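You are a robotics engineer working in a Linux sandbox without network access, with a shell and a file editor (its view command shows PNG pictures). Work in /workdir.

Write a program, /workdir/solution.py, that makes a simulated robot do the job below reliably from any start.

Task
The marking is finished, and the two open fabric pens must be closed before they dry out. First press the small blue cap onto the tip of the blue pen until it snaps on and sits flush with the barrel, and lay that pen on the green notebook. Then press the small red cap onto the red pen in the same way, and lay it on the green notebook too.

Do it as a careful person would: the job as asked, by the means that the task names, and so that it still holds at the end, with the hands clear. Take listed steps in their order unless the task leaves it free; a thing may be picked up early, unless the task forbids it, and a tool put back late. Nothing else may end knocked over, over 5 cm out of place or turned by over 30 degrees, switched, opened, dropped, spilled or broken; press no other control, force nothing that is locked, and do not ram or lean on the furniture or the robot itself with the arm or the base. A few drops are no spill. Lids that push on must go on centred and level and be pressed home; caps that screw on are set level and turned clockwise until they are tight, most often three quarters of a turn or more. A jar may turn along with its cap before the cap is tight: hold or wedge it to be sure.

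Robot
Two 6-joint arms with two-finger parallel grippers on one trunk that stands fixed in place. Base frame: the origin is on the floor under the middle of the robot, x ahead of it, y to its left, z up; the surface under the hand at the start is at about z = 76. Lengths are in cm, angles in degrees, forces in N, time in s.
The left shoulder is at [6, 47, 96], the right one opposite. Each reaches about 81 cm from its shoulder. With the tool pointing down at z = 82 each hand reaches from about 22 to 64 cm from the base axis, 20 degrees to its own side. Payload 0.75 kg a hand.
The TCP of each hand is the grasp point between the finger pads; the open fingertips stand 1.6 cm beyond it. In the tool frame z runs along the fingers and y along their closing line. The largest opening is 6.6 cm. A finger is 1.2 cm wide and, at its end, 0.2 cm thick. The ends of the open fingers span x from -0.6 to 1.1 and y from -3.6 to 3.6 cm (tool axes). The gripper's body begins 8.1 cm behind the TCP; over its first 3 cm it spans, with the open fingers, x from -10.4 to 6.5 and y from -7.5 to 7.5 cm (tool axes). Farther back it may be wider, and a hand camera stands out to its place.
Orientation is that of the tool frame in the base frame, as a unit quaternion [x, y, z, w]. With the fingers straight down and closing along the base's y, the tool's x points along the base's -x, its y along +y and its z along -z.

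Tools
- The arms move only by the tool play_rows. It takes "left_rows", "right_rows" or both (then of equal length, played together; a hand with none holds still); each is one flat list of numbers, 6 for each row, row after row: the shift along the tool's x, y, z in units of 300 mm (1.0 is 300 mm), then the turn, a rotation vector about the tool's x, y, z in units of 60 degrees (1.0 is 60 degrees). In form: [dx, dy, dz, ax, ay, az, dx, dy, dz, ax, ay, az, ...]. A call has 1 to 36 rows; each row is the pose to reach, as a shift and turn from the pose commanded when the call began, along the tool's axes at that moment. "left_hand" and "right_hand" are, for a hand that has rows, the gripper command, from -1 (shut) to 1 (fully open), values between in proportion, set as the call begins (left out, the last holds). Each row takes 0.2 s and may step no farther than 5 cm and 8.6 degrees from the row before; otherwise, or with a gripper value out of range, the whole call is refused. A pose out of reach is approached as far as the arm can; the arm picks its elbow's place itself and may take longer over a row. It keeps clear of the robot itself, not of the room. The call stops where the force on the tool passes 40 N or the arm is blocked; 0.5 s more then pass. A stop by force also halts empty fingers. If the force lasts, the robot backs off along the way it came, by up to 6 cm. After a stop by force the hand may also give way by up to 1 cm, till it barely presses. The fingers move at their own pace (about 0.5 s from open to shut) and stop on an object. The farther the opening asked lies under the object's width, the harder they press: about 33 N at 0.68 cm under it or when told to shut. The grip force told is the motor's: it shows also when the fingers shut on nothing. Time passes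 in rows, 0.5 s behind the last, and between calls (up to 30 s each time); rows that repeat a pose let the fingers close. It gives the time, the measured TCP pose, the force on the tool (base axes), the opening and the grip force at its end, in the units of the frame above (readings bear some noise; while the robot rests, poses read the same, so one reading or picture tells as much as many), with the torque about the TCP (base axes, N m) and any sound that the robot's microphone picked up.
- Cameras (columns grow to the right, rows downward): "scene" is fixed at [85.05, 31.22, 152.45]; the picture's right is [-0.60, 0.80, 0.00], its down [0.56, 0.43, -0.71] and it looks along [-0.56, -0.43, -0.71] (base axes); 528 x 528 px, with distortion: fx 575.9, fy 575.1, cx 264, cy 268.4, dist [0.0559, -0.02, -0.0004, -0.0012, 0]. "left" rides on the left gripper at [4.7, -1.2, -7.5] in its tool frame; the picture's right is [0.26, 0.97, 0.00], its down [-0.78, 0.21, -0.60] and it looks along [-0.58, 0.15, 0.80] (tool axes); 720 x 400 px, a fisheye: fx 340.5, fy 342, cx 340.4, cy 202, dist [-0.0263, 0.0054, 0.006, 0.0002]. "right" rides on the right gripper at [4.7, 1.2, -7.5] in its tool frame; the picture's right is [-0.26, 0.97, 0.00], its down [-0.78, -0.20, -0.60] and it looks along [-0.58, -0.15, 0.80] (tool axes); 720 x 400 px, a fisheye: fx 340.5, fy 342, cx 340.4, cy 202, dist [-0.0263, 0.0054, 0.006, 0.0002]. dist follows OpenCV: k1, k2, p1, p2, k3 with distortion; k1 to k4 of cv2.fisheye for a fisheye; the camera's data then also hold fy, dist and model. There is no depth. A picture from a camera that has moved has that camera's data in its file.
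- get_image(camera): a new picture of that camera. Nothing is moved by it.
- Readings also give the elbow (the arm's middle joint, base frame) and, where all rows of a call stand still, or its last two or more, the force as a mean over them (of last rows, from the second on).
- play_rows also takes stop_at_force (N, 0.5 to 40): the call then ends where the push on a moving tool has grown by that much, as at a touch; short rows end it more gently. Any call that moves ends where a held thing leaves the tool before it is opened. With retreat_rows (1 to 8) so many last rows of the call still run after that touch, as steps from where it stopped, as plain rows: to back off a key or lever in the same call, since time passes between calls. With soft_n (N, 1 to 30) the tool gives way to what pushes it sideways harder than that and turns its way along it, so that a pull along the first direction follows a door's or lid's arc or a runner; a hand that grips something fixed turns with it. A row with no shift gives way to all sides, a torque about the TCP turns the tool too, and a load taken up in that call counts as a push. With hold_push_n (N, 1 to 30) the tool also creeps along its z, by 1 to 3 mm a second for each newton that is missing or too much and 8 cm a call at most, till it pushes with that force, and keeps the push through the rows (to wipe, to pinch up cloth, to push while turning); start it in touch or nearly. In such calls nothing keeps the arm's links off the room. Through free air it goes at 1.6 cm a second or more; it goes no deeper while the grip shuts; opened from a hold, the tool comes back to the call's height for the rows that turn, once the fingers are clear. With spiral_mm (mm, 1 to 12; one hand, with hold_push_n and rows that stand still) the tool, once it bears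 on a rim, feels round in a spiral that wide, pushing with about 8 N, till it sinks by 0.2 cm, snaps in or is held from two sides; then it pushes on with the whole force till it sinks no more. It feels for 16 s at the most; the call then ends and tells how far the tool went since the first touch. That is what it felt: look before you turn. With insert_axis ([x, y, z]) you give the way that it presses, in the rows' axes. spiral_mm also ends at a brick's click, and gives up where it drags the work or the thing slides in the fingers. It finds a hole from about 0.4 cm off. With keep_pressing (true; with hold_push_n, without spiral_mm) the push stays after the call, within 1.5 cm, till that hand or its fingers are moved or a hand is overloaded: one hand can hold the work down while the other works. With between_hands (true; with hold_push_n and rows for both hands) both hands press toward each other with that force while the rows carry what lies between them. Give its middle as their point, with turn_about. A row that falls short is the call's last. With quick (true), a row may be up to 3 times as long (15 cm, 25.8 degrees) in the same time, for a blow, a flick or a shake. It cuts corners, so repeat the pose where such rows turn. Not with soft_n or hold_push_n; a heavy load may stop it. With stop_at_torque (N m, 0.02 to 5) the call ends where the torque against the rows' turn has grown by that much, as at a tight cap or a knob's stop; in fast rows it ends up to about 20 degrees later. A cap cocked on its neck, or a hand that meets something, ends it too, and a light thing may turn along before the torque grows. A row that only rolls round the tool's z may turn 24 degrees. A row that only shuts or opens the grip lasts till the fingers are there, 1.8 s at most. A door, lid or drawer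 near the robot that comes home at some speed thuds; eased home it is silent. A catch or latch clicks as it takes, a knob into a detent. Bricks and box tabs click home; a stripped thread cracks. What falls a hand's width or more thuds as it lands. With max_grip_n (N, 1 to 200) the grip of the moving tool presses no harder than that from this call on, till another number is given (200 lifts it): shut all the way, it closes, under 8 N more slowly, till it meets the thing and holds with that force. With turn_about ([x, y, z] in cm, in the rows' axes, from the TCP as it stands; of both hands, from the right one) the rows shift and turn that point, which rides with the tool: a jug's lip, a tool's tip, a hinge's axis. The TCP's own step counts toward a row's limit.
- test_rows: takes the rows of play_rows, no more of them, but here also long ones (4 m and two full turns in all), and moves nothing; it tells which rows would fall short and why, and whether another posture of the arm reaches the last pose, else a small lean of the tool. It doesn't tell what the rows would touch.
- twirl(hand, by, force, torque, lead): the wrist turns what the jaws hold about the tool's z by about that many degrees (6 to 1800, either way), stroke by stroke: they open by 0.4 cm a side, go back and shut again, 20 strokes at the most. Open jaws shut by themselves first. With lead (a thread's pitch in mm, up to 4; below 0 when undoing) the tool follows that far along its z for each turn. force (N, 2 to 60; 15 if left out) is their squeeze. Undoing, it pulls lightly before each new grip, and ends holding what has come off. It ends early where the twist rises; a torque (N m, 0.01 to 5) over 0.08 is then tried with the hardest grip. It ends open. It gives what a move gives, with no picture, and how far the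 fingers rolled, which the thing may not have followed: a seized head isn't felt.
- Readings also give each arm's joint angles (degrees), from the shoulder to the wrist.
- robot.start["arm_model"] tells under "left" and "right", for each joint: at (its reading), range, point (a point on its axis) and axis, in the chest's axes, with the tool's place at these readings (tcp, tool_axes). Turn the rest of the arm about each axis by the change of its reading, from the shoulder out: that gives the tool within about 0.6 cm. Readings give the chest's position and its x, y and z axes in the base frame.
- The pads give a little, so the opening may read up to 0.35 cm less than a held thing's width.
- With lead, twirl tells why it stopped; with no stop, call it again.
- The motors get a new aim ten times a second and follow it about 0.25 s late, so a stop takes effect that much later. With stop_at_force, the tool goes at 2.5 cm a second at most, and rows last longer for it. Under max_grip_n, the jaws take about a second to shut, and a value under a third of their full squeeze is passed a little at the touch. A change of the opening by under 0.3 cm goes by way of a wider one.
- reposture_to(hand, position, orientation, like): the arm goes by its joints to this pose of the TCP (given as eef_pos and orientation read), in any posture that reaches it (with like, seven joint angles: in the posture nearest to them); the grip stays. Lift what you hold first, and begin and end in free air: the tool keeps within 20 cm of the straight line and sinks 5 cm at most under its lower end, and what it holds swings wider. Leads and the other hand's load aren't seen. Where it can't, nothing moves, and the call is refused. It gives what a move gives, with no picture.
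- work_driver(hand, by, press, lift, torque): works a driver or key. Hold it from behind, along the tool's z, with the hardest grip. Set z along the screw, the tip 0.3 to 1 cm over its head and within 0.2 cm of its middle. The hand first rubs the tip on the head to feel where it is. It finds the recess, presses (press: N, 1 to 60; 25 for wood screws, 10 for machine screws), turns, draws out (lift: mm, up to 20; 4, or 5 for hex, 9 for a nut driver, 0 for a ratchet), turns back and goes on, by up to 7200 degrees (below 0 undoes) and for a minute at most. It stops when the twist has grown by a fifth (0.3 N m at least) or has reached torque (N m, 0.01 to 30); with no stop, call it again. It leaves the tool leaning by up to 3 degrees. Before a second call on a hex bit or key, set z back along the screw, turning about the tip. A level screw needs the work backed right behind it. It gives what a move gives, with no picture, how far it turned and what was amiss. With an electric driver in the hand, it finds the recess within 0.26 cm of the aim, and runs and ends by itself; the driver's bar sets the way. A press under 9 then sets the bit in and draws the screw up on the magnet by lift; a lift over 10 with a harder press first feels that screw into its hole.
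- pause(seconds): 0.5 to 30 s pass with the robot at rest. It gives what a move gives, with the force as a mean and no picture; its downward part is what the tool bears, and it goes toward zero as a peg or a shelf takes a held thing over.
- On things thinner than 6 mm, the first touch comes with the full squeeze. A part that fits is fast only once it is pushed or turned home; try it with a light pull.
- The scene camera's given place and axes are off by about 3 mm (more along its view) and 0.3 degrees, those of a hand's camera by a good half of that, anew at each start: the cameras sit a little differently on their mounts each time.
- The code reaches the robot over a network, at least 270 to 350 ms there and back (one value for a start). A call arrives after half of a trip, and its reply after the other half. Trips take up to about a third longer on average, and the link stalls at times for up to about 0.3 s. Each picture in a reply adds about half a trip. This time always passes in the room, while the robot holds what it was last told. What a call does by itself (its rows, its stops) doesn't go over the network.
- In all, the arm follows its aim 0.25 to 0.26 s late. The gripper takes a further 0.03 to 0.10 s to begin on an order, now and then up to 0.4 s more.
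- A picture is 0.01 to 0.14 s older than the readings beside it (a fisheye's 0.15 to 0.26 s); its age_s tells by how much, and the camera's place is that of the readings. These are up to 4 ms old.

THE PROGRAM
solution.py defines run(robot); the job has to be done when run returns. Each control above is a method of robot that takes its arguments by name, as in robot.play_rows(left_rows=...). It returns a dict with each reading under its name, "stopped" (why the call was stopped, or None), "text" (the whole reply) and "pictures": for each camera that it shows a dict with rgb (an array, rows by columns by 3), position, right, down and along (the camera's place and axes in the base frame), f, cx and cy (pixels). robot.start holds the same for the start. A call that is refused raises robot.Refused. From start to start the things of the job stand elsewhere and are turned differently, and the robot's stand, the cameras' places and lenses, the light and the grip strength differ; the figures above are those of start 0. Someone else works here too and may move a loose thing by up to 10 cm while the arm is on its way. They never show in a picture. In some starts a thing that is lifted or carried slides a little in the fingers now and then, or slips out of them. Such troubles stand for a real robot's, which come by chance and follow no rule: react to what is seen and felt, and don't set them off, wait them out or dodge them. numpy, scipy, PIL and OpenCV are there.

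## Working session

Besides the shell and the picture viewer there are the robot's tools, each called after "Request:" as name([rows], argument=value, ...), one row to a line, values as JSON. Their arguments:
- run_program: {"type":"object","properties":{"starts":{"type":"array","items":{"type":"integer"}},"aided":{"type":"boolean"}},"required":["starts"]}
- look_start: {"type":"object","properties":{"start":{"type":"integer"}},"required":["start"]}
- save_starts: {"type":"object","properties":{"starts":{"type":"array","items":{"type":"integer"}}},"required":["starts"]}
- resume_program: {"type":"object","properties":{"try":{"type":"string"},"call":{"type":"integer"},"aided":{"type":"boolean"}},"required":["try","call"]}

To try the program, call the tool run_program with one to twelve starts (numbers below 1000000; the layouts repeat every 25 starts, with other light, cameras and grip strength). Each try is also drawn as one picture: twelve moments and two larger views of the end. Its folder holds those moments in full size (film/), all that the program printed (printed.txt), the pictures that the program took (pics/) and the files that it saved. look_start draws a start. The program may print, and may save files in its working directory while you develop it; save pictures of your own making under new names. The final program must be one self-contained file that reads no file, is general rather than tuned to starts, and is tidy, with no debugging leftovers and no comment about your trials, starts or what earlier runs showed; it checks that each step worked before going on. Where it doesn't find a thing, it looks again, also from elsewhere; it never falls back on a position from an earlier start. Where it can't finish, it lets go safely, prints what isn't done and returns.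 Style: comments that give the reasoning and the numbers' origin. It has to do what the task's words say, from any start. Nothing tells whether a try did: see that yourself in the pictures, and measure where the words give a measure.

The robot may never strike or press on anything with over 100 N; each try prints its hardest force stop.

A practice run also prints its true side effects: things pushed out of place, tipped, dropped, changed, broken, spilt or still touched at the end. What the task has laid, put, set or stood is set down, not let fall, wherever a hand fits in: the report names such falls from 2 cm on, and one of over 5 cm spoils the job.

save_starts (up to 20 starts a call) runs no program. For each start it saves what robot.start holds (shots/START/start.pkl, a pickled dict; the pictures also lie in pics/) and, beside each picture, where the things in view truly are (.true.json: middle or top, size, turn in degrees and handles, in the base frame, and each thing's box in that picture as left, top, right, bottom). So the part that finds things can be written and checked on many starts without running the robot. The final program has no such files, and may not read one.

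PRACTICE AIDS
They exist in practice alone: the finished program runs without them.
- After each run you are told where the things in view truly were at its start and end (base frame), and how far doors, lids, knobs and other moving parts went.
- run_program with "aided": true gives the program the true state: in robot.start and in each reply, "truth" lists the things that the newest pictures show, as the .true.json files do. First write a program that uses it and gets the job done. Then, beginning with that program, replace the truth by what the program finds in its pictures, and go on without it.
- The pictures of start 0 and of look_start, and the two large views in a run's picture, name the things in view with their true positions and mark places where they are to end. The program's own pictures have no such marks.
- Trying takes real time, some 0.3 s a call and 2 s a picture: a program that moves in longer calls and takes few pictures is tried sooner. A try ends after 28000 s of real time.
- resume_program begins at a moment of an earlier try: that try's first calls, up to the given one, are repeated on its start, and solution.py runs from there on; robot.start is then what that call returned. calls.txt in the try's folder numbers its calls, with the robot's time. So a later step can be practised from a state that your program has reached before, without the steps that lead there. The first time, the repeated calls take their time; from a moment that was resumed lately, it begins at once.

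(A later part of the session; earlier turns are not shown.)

```bash
cd /workdir && cat src/30_arm.py
```

```text
# ------------------------------------------------------------------ moving

OPEN, AJAR = 6.6, 3.0   # openings: to see between the fingers, and to go round a rod
STRAIGHT = np.column_stack([-UP, Y, X])   # the tool's axes on a level forearm, wrist at zero


class Arm:
    """One arm: where it is, where it was sent, and what it holds."""

    def __init__(self, robot, readings, side):
        self.robot, self.readings, self.side = robot, readings, side
        model = robot.start["arm_model"][side]
        joints = np.array([model["point"][i] for i in (1, 3, 5)] + [model["tcp"]], float)
        self.shoulder = joints[0] + robot.start["chest position"]
        self.upper, self.fore, self.hand = norm(np.diff(joints, axis=0), axis=1)
        self.mirror = np.array([1, np.sign(self.shoulder[1]), 1])   # y toward its own side
        self.aim = self.pose      # the pose last commanded
        self.lead = -0.7 * UP     # how far a command must lie beyond its goal
        self.held = None          # the rod in the fingers, in the tool's frame
        self.other = None

    @property
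    def pose(self):
        turned = Rotation.from_quat(self.readings[self.side + "_orientation"])
        return Pose(np.array(self.readings[self.side + "_eef_pos"], float), turned.as_matrix())

    @property
    def opening(self):
        return self.readings[self.side + "_grip_width"]

    def outward(self, point):
        return unit(flat(point - self.shoulder))

    def sideways(self, point):
        return np.cross(UP, self.outward(point))

    def hanging(self, point):
        """The pose at a point with the fingers down and the wrist's roll at zero."""
        return Pose(point, axes(-self.outward(point), self.sideways(point)))

    def forearm(self, pose):
        """The forearm's axes, with the elbow up, and the distance from shoulder to wrist."""
        way = pose.backed(self.hand).p - self.shoulder
        stretch = norm(way)
        cos = (stretch ** 2 + self.fore ** 2 - self.upper ** 2) / (2 * stretch * self.fore)
        slope = np.arccos(min(cos, 1.0)) - np.arcsin(way[2] / stretch)
        return Rotation.from_euler("ZY", [np.arctan2(way[1], way[0]), slope]).as_matrix(), stretch

    def wrist(self, pose):
        """The wrist's twist, bend and roll, in the posture with the least twist."""
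        relative = self.forearm(pose)[0].T @ pose.R @ STRAIGHT.T
        angles = Rotation.from_matrix(relative).as_euler("XYX", degrees=True)
        if abs(angles[0]) > 90:
            angles = angles * [1, -1, 1] - np.sign(angles) * [180, 0, 180]
        return angles

    def strain(self, pose):
        """A price for a pose, on a par with degrees of lean; infinite if out of reach."""
        stretch = self.forearm(pose)[1]
        twist, bend, roll = self.wrist(pose)
        # The joints' ranges less a margin. A straight wrist cannot turn sideways, and near
        # the full stretch of 60.6 the joints' friction reads as a force that stops the call.
        if not (20 < stretch < 57.8 and abs(twist) < 75 and abs(roll) < 168
                and -98 < bend < 120 and abs(bend) > 10):
            return np.inf
        return 4 * max(0, stretch - 54) ** 2 + max(0, 25 - abs(bend)) + max(0, abs(roll) - 155)

    def path(self, goal):
        """Rows along a straight line, with the wrist's joints turning evenly.

        Turning the tool itself evenly could flip the wrist where it passes straight.
        """
        start = self.aim
        first, last = self.wrist(start), self.wrist(goal)
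        count = 1 + int(max(norm(goal.p - start.p) / 3.5, np.abs(last - first).max() / 7))
        while True:
            poses = [start]
            for share in np.arange(1, count) / count:
                angles = first + share * (last - first)
                bent = Rotation.from_euler("XYX", angles, degrees=True).as_matrix() @ STRAIGHT
                pose = Pose(start.p + share * (goal.p - start.p), poses[-1].R)
                for _ in range(20):   # the forearm's slope depends in turn on the tool's axes
                    change = turn_vector(self.forearm(pose)[0] @ bent @ pose.R.T)
                    pose = Pose(pose.p, turn(0.7 * change) @ pose.R)
                poses.append(pose)
            poses.append(goal)
            largest = max(norm(turn_vector(a.R.T @ b.R)) for a, b in zip(poses, poses[1:]))
            if largest < 8:   # a row may turn by 8.6
                return poses[1:]
            if count > 100:
                raise Setback(f"the {self.side} arm has no smooth way there")
            count = 1 + int(count * largest / 7.5)

    def play(self, poses, opening=None):
        """Go through these poses; return what was heard on the way."""
        heard = ""
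        for first in range(0, len(poses), 20):   # so a call turns by less than half a turn
            batch, (p, R) = poses[first:first + 20], self.aim
            rows = [(R.T @ (to.p - p) / 30, turn_vector(R.T @ to.R) / 60) for to in batch]
            order = {self.side + "_rows": np.ravel(rows).tolist()}
            if opening is not None:
                order[self.side + "_hand"] = 2 * opening / OPEN - 1
            reply = self.robot.play_rows(**order)
            self.readings.update(reply)
            heard += str(reply.get("heard", ""))
            # After a stop or a shortfall, rows count from where the arm got to.
            short = norm(batch[-1].p - self.pose.p) > 2 and "out of reach" in reply["text"]
            self.aim = self.pose if reply["stopped"] or short else batch[-1]
            self.check_grip()
            if reply["stopped"] or short:
                raise Setback(f"the {self.side} arm stopped: {reply['stopped'] or 'out of reach'}")
        return heard

    def check_grip(self):
        # A barrel or cap reads about 1, empty fingers read 0.
        if self.held and self.opening < 0.4:
            self.held = None
            raise Setback(f"the {self.side} hand has lost what it held")

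    def shift(self, by, opening=None):
        count = 1 + int(norm(by) / 2)
        return self.play([self.aim.shifted(by * (i + 1) / count) for i in range(count)], opening)

    def travel(self, goal, opening=None):
        """Go to a pose in free air, first rising over the standing caps if need be."""
        if self.pose.p[2] < TABLE + 7:
            self.shift((TABLE + 9 - self.aim.p[2]) * UP)
        self.play(self.path(goal) + [goal], opening)

    def settle(self, goal, back=UP, tolerance=0.2, opening=None):
        """Bring the readings to a pose, coming from the given direction.

        Friction leaves the tool off its command, but by much the same whenever it comes
        the same way. So each try makes the same detour and leads by the last miss.
        """
        detour = 3 * back + 0.6 * self.sideways(goal.p) - 0.6 * self.outward(goal.p)
        for _ in range(4):
            aim = goal.shifted(self.lead)
            way_in = [aim.shifted(detour)] + [aim.shifted(by * back) for by in (3, 2, 1, 0.4, 0)]
            self.play(self.path(way_in[0]) + way_in, opening)
            miss = goal.p - self.pose.p
            self.lead = np.clip(self.lead + miss, -2, 2)
            if norm(miss - 0.5 * back * (miss @ back)) < tolerance:
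                break

    def lower(self):
        """Sink until the hand or its load rests on something; tell whether it does.

        The force readings are mostly friction, so the touch shows as a height that no
        longer follows. At 7 N for each cm of command, two steps press with about 4 N.
        """
        self.shift(-0.8 * UP)   # takes up the joints' slack
        heights = [self.pose.p[2]]
        while heights[-1] > TABLE:
            self.shift(-0.3 * UP)
            heights.append(self.pose.p[2])
            if len(heights) > 2 and heights[-3] - heights[-1] < 0.22:
                self.shift(0.7 * UP)   # eases the push; friction keeps the hand where it is
                return True
        return False

    def lift_off(self):
        """Rise just clear of what the hand rests on; the joints' slack takes up 2 to 3 cm."""
        height = self.pose.p[2]
        for step in [1.0] + [0.3] * 10:
            if self.pose.p[2] < height + 0.1:
                self.shift(step * UP)

    def grip(self, rod):
        """Shut the fingers on a rod that was seen between them."""
        self.play([self.aim] * 4, 0.0)
        if not 0.6 < self.opening < 1.6:
            self.release()
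            raise Setback(f"the {self.side} hand missed the {rod.kind}")
        _, middle, axis = rod.in_tool(self.pose)
        self.held = Rod(rod.kind, across(middle, Y), unit(across(axis, Y)))   # the pads centre it

    def release(self, opening=AJAR):
        self.held = None
        self.play([self.aim] * 3, opening)


def pose_for(held, rod, closing):
    """The tool's pose that brings a held rod onto another, the fingers closing that way."""
    R = axes(rod.axis, closing) @ axes(held.axis, Y).T
    return Pose(rod.middle - R @ held.middle, R)


def easiest(arm, offers):
    """The best of some (price, pose) offers, or None if the arm reaches none."""
    best, least = None, np.inf
    for price, pose in sorted(offers, key=lambda offer: offer[0]):
        if price >= least:
            break
        price += arm.strain(pose)
        if price < least:
            best, least = pose, price
    return best


def attitudes(arm, rod):
    """Ways to hold the tool over a resting rod, each with its price.

    Leaning gains reach. Along a lying rod it does no harm while the gripper's body
    (8.1 back; 6.5 and 10.4 out) clears the table; across it, one finger ends higher.
    The tip is to point away from the camera, so that a level hand holds it upward.
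    """
    if rod.stands:
        R = arm.hanging(rod.middle).R
        return [(lean, R @ turn(-lean * Y)) for lean in range(0, 45, 5)]
    R = axes(-flat(rod.axis), np.cross(UP, rod.axis))
    return [(abs(lean) + 3 * abs(roll) + 2 * abs(skew), R @ turn(skew * UP) @ turn(roll * X) @ turn(-lean * Y))
            for lean, roll, skew in product(range(-30, 50, 5), range(-21, 22, 7), (-14, 0, 14))]


def grip_pose(arm, rod, place):
    """The pose to grip a resting rod at a place along it, or None."""
    return easiest(arm, [(price, Pose(rod.at(place) - R @ PADS, R)) for price, R in attitudes(arm, rod)])


def viewing_pose(arm, rod):
    """A pose 9 above the table that shows all of a resting rod, or None."""
    # The picture ends at x = 4.4 in the tool's frame; leave room for a rough guess.
    edge = 1.5
    if rod.kind == "cap":
        edge, rod = -1.0, rod._replace(axis=UP)

    def above(R):
        pose = Pose(rod.spine()[0] - edge * R[:, 0], R)
        return pose.backed((pose.p[2] - TABLE - 9) / R[2, 2])

    return easiest(arm, [(price, above(R)) for price, R in attitudes(arm, rod)])
```

```bash
cd /workdir && cat src/40_job.py
```

```text
# ----------------------------------------------------------------- the job

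# Places on an arm's own side. Capping is where one hand reaches from above and the other
# level, high enough to clear the standing caps; the hands meet there about 110 degrees
# apart, so their cameras look along planes at right angles. Handing over is midway.
HOME = np.array([30.0, 30.0, 98.0])
CAPPING = np.array([36.0, 13.0, 91.0])
HANDOVER = np.array([37.0, 0.0, 96.0])

NECK = 1.9       # where to hold a pen for capping: 2.2 below where the cap's rim will be
SPACING = 3.6    # between the grips of two hands on one pen
CAP_GRIP = 0.7   # leaves the cap's lower half in view beyond the fingertips
SITE_SIZE = 65   # how far from the rest a thing of the job is looked for
TRIES = 8


def in_hand_leeway(held, pose, slide, tilt):
    """The leeway of a held rod: it may slide along its axis and pivot between the pads.

    The other ways it is fixed, and only the camera's mount errs (0.15, under a degree).
    """
    axis, closing = pose.R @ held.axis, pose.R[:, 1]
    normal, lever = np.cross(closing, axis), (held.middle - PADS) @ held.axis
    shifts = [np.append(way, np.zeros(3)) for way in (slide * axis, 0.15 * normal, 0.15 * closing)]
    tilts = [np.radians(np.append(lever * way, way)) for way in (tilt * normal, 0.7 * closing)]
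    return np.column_stack(shifts + tilts)


def held_match(view, colour, held, pose):
    """A held rod as the hand's camera shows it, and whether it has clearly slid."""
    guess = held.in_base(pose)
    evidence = Evidence(view, colour, [guess], 1.0)
    still = locate(evidence, guess, in_hand_leeway(held, pose, 0.25, 2.5))
    slid = locate(evidence, guess, in_hand_leeway(held, pose, 1.0, 12), probes=80)
    # Shadows and glints alone make the freer fit better by up to 1 on a cap, 3 on a pen.
    clearly = slid.cost < still.cost - (2 if held.kind == "cap" else 4)
    return (slid if clearly else still), clearly


def paired_match(views, colour, holds, offset, doubt):
    """Fit pen and cap together to the pictures of the two hands that hold them.

    The offset between the arms' readings (a shift at the nib and a tilt, known to some cm
    of doubt) moves the pen in the cap's picture, and the cap the other way in the pen's.
    Returns the better offset, the cap, and the matches of the far cap and the far pen.
    """
    guesses = [held.in_base(pose) for held, pose in holds]
    spread = block_diag(leeway(guesses[0], doubt, 4 + doubt, UP, 0.6),
                        *(in_hand_leeway(*hold, 0.3, 5) for hold in holds))

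    def placed(x):
        between, *slides = np.split(spread @ x, 3)
        pen, cap = (guess.changed(slide) for guess, slide in zip(guesses, slides))
        shift, tilt = np.split(offset + between, 2)
        lever = (cap.middle - pen.at(NIB)) @ pen.axis
        return ((pen, cap.changed(-np.append(shift + lever * tilt, tilt))),
                (cap, pen.changed(np.append(shift - NIB * tilt, tilt))))

    def misfits(x, blur):
        return np.concatenate([e.misfits(rods, blur) for e, rods in zip(evidence, placed(x))])

    evidence = [Evidence(view, colour, rods, 0.3 + 2 * doubt) for view, rods in zip(views, placed(np.zeros(15)))]
    best, _ = fit(misfits, 15, int(150 * doubt))
    matches = [e.judge(far, hidden_by=own) for e, (own, far) in zip(evidence, placed(best))]
    return offset + (spread @ best)[:6], placed(best)[1][0], *matches


class Job:
    def __init__(self, robot):
        self.robot = robot
        readings = dict(robot.start)
        self.arms = left, right = [Arm(robot, readings, side) for side in ("left", "right")]
        left.other, right.other = right, left
        self.colour = None
        self.places = {}      # (colour, kind): where that thing was last seen at rest
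        self.taken_from = {}  # kind: where it was picked up, a free spot to put it back
        self.mirages = []     # where the scene camera showed a thing that was not there
        self.book = None
        scene = View(robot.start["pictures"]["scene"])
        # Nothing else here is blue, so the blue things tell where the work lies.
        self.site = HANDOVER
        for key in product(("blue", "red"), ("pen", "cap")):
            for rod in resting_rods(scene, *key, self.site, SITE_SIZE)[:1]:
                self.places[key] = rod
                if key[0] == "blue":
                    self.site = rod.middle

    def view(self, camera):
        return View(self.robot.get_image(camera=camera)["pictures"][camera])

    def holder(self, kind):
        return next((arm for arm in self.arms if arm.held and arm.held.kind == kind), None)

    def nearest_arm(self, point):
        return min(self.arms, key=lambda arm: norm(point - arm.shoulder))

    def go_home(self, arm):
        arm.travel(arm.hanging(HOME * arm.mirror))

    def make_way(self, arm, point):
        """Keep a hand 25 from where the other will work: each stands out up to 10.4."""
        here, home = arm.pose.p, (HOME + [-6, 8, -8]) * arm.mirror
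        wrist = arm.pose.backed(arm.hand).p
        if min(norm(flat(part - point)) for part in (here, wrist)) < 25:
            stops = [p for p in np.linspace(here, home, 12) if norm(flat(p - point)) > 26
                     and arm.strain(arm.hanging(p)) < 10]
            arm.travel(arm.hanging((stops + [home])[0]))

    # Finding things

    def overlook(self, arm, spot):
        """A hand camera's picture of the table round a spot and beyond it."""
        R = arm.hanging(spot).R
        # The fingers hide least at 14 degrees from the tool's axis, 4.7 ahead of the camera.
        offers = [(lean, Pose(flat(spot) + (TABLE + 16) * UP
                              + R[:, 0] * (22 * np.tan(np.radians(lean + 14)) - 4.7), R @ turn(-lean * Y)))
                  for lean in range(0, 45, 5)]
        pose = easiest(arm, offers)
        if pose:
            self.make_way(arm.other, pose.p)
            arm.travel(pose, None if arm.held else OPEN)
        return self.view(arm.side)

    def searching_views(self):
        """Ever more pictures of the table, each with whether it is from afar."""
        yield self.view("scene"), True
        for arm in sorted(self.arms, key=lambda arm: -arm.pose.p[2]):
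            self.go_home(arm)
        yield self.view("scene"), True
        for heading, arm, reach in product((50, 75, 20, -10), self.arms[::-1], (34, 47, 62)):
            way = turn(-heading * UP) @ X * arm.mirror
            yield self.overlook(arm, arm.shoulder + reach * way), False

    def whereabouts(self, kind):
        """Roughly where a thing rests."""
        key = self.colour, kind
        views = self.searching_views()
        while key not in self.places:
            view, from_afar = next(views, (None, None))
            if view is None:
                raise LookupError(f"the {self.colour} {kind} is nowhere in sight")
            held = [arm.held.in_base(arm.pose) for arm in self.arms if arm.held]
            for rod in resting_rods(view, *key, self.site, SITE_SIZE):
                ray = unit(rod.middle - view.eye)[None]
                in_hand = any(clearance(view.eye, ray, other)[0] < 1.5 for other in held)
                disproved = any(norm(rod.middle - p) < 2 for p in self.mirages)
                if not in_hand and not (from_afar and disproved) and \
                        any(grip_pose(arm, rod, 0) for arm in self.arms):
                    self.places.setdefault(key, rod)
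        return self.places[key]

    def find_book(self):
        """Gather green until it spans the notebook; glare may hide it from the scene camera."""
        points = green_points(self.view("scene"))
        if len(points):
            self.book = Book.around(points)
            if self.book.whole:
                return
        views = self.searching_views()
        while not self.book:
            view, _ = next(views, (None, None))
            if view is None:
                raise LookupError("the green notebook is nowhere in sight")
            if len(green_points(view)):
                self.book = Book.around(green_points(view))
        arm, points = self.nearest_arm(self.book.middle), points[:0]
        for ahead in (-8, 4, -16, 12):
            spot = self.book.middle + ahead * arm.outward(self.book.middle)
            points = np.vstack([points, green_points(self.overlook(arm, spot))])
            if len(points):
                self.book = Book.around(points)
                if self.book.whole:
                    return
        self.book = None
        raise Setback("the notebook could not be made out")

    def inspect(self, arm, rod):
        """A resting thing as seen from close by, and that picture; follows it if it was moved."""
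        key = self.colour, rod.kind
        for _ in range(4):
            pose = viewing_pose(arm, rod)
            if not pose:
                break
            self.make_way(arm.other, pose.p)
            arm.travel(pose, OPEN)
            view = self.view(arm.side)
            seen = resting_rods(view, *key, rod.middle, 14)
            if not seen:
                self.mirages.append(self.places.pop(key, rod).middle)
                break
            moved = norm(seen[0].spine() - rod.spine(), axis=1).max()
            rod = self.places[key] = seen[0]
            if moved < 5:
                return rod, view
        raise Setback(f"the {self.colour} {rod.kind} is not where it was seen")

    def regard(self, arm):
        """A held thing as its hand's camera shows it, and that picture.

        One camera tells depth poorly, so the hold is noted anew only where it clearly slid.
        """
        view = self.view(arm.side)
        match, slid = held_match(view, self.colour, arm.held, arm.pose)
        if slid:
            arm.held = match.rod.in_tool(arm.pose)
        return match.rod, view

    def sight(self, arm, rod, shift):
        """A thing that a hand is about to take, looked for within some cm of a guess."""
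        evidence = Evidence(self.view(arm.side), self.colour, [rod], 0.5 + 2.5 * shift)
        # A hand's error in angle shifts things sideways in its picture, but hardly in depth.
        match = locate(evidence, rod, leeway(rod, shift, 4, arm.pose.R[:, 2], 0.3), probes=80)
        if match.agrees < 0.85 or match.filled < 0.45:
            raise Setback(f"the {self.colour} {rod.kind} is not before the {arm.side} hand")
        return match.rod

    # Taking and putting

    def pick(self, arm, rod, place):
        def hover(height, tolerance):
            goal = grip_pose(arm, rod, place)
            if not goal:
                raise Setback(f"the {arm.side} hand cannot reach the {rod.kind}")
            arm.settle(goal.shifted(height * UP), UP, tolerance, 4.0 if rod.stands else AJAR)

        rod, _ = self.inspect(arm, rod)
        hover(2.5, 0.6)
        rod = self.sight(arm, rod, 0.6)
        if rod.stands:
            hover(0.0, 0.2)
        else:
            hover(2.0, 0.2)
            arm.lower()
        arm.grip(rod)
        self.taken_from[rod.kind] = self.places.pop((self.colour, rod.kind))
        arm.shift(8 * UP)

    def hand_over(self, giver, lean):
        """Pass a pen in the air, both hands level; its tip is to lean that far from the taker."""
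        taker, kind = giver.other, giver.held.kind
        taken = (PADS - giver.held.middle) @ giver.held.axis
        axis = turn(lean * Y) @ -X
        wanted = Rod(kind, PADS - [0, 0, 0.3] - (taken - np.copysign(SPACING, taken)) * axis, axis)
        outward = np.array([arm.outward(HANDOVER)[:2] for arm in (giver, taker)])
        slant = np.linalg.solve(outward, [giver.held.axis[2], axis[2]])
        slant /= max(1, norm(slant) / 0.8)
        rod = Rod(kind, HANDOVER, np.append(slant, np.sqrt(1 - slant @ slant)))

        def onto(arm, held):
            return pose_for(held, rod, np.cross(rod.axis, arm.outward(HANDOVER)))

        self.make_way(taker, HANDOVER)
        giver.travel(onto(giver, giver.held))
        rod, _ = self.regard(giver)
        try:
            for distance, opening, room in ((7, OPEN, 1.8), (3, AJAR, 0.5)):
                goal = onto(taker, wanted)
                taker.travel(goal.backed(distance).shifted((distance - 3) / 2 * goal.R[:, 0]), opening)
                giver.check_grip()
                rod = self.sight(taker, rod, room)
            goal = onto(taker, wanted)
            taker.settle(goal, back=-goal.R[:, 2], tolerance=0.3)
            taker.grip(rod)
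        except Setback:
            taker.shift(-6 * taker.aim.R[:, 2])
            raise
        giver.release()
        giver.shift(-7 * giver.aim.R[:, 2])
        self.go_home(giver)

    def resting_pose(self, arm, offers):
        """The easiest pose that brings the held thing onto one of some priced rods."""
        poses = []
        for (price, rod), roll in product(offers, (0, -8, 8, -16, 16, -24, 24)):
            closing = arm.sideways(rod.middle) if rod.stands else np.cross(UP, rod.axis)
            poses.append((price + 3 * abs(roll), pose_for(arm.held, rod, turn(roll * rod.axis) @ closing)))
        return easiest(arm, poses)

    def set_down(self, arm, goal):
        arm.settle(goal.shifted(2.5 * UP), tolerance=0.5)
        if not arm.lower():
            raise Setback("nothing bears the thing where it was to be laid")
        self.places[self.colour, arm.held.kind] = arm.held.in_base(arm.pose)
        arm.lift_off()     # or the opening fingers would drag the notebook along
        arm.release(1.7)   # the pen comes to rest between the fingers and cannot roll off
        arm.shift(6 * UP, AJAR)

    def put_back(self, arm):
        """Set a held thing down where it was picked up, by the other hand if need be."""
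        kind = arm.held.kind
        origin = self.taken_from.get(kind) or self.taken_from["pen"]
        if kind == "cap" and arm.held.stands:
            rods = [Rod(kind, flat(origin.middle) + (TABLE + CAP_HALF) * UP, UP)]
        else:
            rods = [Rod(kind, flat(origin.middle) + (TABLE + 0.6) * UP, turn(yaw * UP) @ X)
                    for yaw in range(0, 360, 15)]
        goal = self.resting_pose(arm, [(20 * norm(r.axis - origin.axis), r) for r in rods])
        if goal:
            self.make_way(arm.other, goal.p)
            arm.travel(goal.shifted(8 * UP))
            self.set_down(arm, goal)
        elif kind != "cap" and not arm.other.held and self.nearest_arm(origin.middle) is arm.other:
            self.hand_over(arm, 35)
            self.put_back(arm.other)
        else:
            raise Setback(f"the {arm.side} hand finds no place for the {kind}")

    def fetch(self, arm, kind, place, lean=0):
        """Get a thing into a hand, by way of the other hand if only that one reaches it."""
        if not self.holder(kind):
            rod = self.whereabouts(kind)
            picker = arm if grip_pose(arm, rod, place) and viewing_pose(arm, rod) else arm.other
            if picker.held:
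                self.put_back(picker)
            self.pick(picker, rod, place if picker is arm else place - np.copysign(SPACING, place))
        if self.holder(kind) is not arm:
            if arm.held:
                self.put_back(arm)
            self.hand_over(arm.other, lean)

    # Capping

    def line_up(self, holder, presser):
        """Bring the cap's mouth just over the nib; return the pen's axis and the gap left.

        Each camera tells well what is off sideways in its picture, and the two together
        tell all. `pen` is the pen where the pressing hand has to meet it.
        """
        pen, cap = (arm.held.in_base(arm.pose) for arm in (holder, presser))
        offset, spread = np.zeros(6), leeway(pen, 0.8, 5)
        for gap in (3.0, 1.0, 0.8, 0.8, 0.8, 0.8, 0.8):
            wanted = Rod("cap", pen.at(NIB + gap + CAP_HALF), pen.axis)
            goal = pose_for(cap.in_tool(presser.pose), wanted, presser.sideways(pen.middle))
            if gap > 2:
                presser.travel(goal)
            else:
                presser.settle(goal, tolerance=0.12)
            holder.check_grip()
            (pen, cap), views = zip(self.regard(holder), self.regard(presser))
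            offset, (far_cap, far_pen) = paired_match(views, self.colour, pen, cap, offset, spread)
            # From below, most of the cap is its black mouth; the fingers hide some of the pen.
            if min(far_cap.agrees, far_pen.agrees) < 0.8 or far_cap.filled < 0.1 or far_pen.filled < 0.3:
                raise Setback("pen and cap could not be made out together")
            pen, spread = far_pen.rod, leeway(pen, 0.4, 3)
            way = cap.at(-CAP_HALF) - pen.at(NIB)
            # The cone guides the cap from 0.35 off, and the soft arms yield a few degrees.
            if gap < 2 and norm(across(way, pen.axis)) < 0.17 \
                    and cap.axis @ pen.axis > np.cos(np.radians(4.5)):
                return pen.axis, way @ pen.axis
        raise Setback("the cap would not line up with the pen")

    def press(self, holder, presser, axis, gap):
        """Push the cap down the pen's axis until it snaps.

        The two arms act as a spring of 2.5 N for each cm by which the command runs ahead.
        """
        apart = (presser.pose.p - holder.pose.p) @ axis
        pushed = advance = 0.0
        while pushed - advance < 7 and advance < gap + NIB - SHOULDER + 2:
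            snapped = "snap" in presser.shift(-0.5 * axis)
            pushed += 0.5
            advance = apart - (presser.pose.p - holder.pose.p) @ axis
            if snapped:
                presser.shift(-0.5 * axis)   # seats it against the barrel
                presser.shift((pushed + 0.5 - advance) * axis)   # unloads the arms
                return
            holder.check_grip()
            if advance < gap + 0.5 and pushed - advance > 1.5:
                raise Setback("the nib has met the cap's rim")
        raise Setback("the cap did not snap on")

    def close_pen(self):
        if self.holder("capped") or (self.colour, "capped") in self.places:
            return
        if not self.book:
            self.find_book()
        presser = self.holder("cap") or self.nearest_arm(self.book.middle)
        if not self.holder("cap") and not grip_pose(presser, self.whereabouts("cap"), CAP_GRIP):
            presser = presser.other
        holder = presser.other
        self.fetch(holder, "pen", NECK)
        self.fetch(presser, "cap", CAP_GRIP)

        pen = Rod("pen", CAPPING * presser.mirror, UP)
        cap = Rod("cap", pen.at(NIB + 5 + CAP_HALF), UP)
        self.make_way(holder, pen.middle)
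        for arm, rod in ((presser, cap), (holder, pen)):
            self.regard(arm)
            arm.travel(pose_for(arm.held, rod, arm.sideways(pen.middle)))
        try:
            self.press(holder, presser, *self.line_up(holder, presser))
            holder.held = holder.held._replace(kind="capped")
            presser.release()
        finally:
            presser.shift(max(0, CAPPING[2] + NIB + 7 - presser.aim.p[2]) * UP)
            self.go_home(presser)

    # Laying

    def laying_pose(self, arm):
        """Where to lay the pen: well inside the notebook's edges, and clear of the other pen."""
        laid = [rod.spine() for (colour, kind), rod in self.places.items() if kind == "capped"]
        offers = []
        for yaw, x, y in product(range(0, 360, 15), range(-6, 7, 2), np.arange(-4.5, 5, 1.5)):
            axis = self.book.R @ turn(yaw * UP) @ X
            middle = flat(self.book.middle + self.book.R @ [x, y, 0]) + (BOOK_TOP + 0.6) * UP
            rod = Rod("capped", middle - 0.4 * axis, axis)   # the cap adds 0.75 to one end
            margin = self.book.margins(rod.spine()).min()
            room = min([norm(rod.spine()[:, None] - other, axis=2).min() for other in laid] + [4])
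            if margin > 0 and room > 2.5:
                offers.append((15 * max(0, 3.5 - margin) + 15 * (4 - room) + abs(abs(y) - 1.5), rod))
        pose = self.resting_pose(arm, offers)
        if not pose:
            raise Setback("no free place on the notebook is within reach")
        return pose

    def lay(self, arm):
        goal = self.laying_pose(arm)
        self.make_way(arm.other, goal.p)
        arm.travel(goal.shifted(8 * UP))
        # Green outside the notebook's edges, beyond each camera's error, means it has moved.
        for view, error in ((self.regard(arm)[1], 3.0), (self.view("scene"), 2.2)):
            if np.sum(self.book.margins(green_points(view)) < -error) > 20:
                self.find_book()
                break
        goal = self.laying_pose(arm)
        arm.travel(goal.shifted(7 * UP))
        self.set_down(arm, goal)

    def lies_on_book(self, arm):
        """Look whether the pen, with its cap on, rests on the green."""
        rod = self.whereabouts("capped")
        if not viewing_pose(arm, rod):
            return False
        rod, view = self.inspect(arm, rod)
        return Evidence(view, self.colour, [rod], 1).on_cover(rod) \
            and self.book.margins(rod.spine()).min() > -1.5

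    def deliver(self):
        if not self.book:
            self.find_book()
        arm = self.nearest_arm(self.book.middle)
        if self.holder("capped") or not self.lies_on_book(arm):
            # Held with a lean of 20, the pen lies level while the hand reaches 7 farther.
            self.fetch(arm, "capped", NECK - SPACING, lean=20)
            self.lay(arm)
            if not self.lies_on_book(arm):
                self.book = None
                raise Setback(f"the {self.colour} pen does not lie on the notebook")

    def persist(self, colour, step):
        self.colour = colour
        for left in reversed(range(TRIES)):
            try:
                for arm in self.arms:
                    arm.check_grip()
                return step()
            except Setback as setback:
                if not left:
                    raise
                print(f"Trying again: {setback}.")

    def withdraw(self):
        """Set down whatever is still held, a cap first, and take the hands clear."""
        steps = [lambda kind=kind: self.holder(kind) and self.put_back(self.holder(kind))
                 for kind in ("cap", "pen", "capped")]
        for step in steps + [lambda arm=arm: self.go_home(arm) for arm in self.arms]:
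            try:
                step()
            except (Setback, self.robot.Refused) as trouble:
                print(f"While withdrawing: {trouble}.")


def run(robot):
    job = Job(robot)
    steps = [("blue", job.close_pen, "cap the blue pen"),
             ("blue", job.deliver, "lay the blue pen on the notebook"),
             ("red", job.close_pen, "cap the red pen"),
             ("red", job.deliver, "lay the red pen on the notebook"),
             ("blue", job.deliver, "see that the blue pen still lies there")]
    try:
        while steps:
            job.persist(*steps[0][:2])
            steps.pop(0)
        print("Both pens are capped and lie on the notebook.")
    except (Setback, LookupError, robot.Refused) as trouble:
        print(f"Giving up: {trouble}. Not done: {'; '.join(step[2] for step in steps)}.")
    job.withdraw()
```

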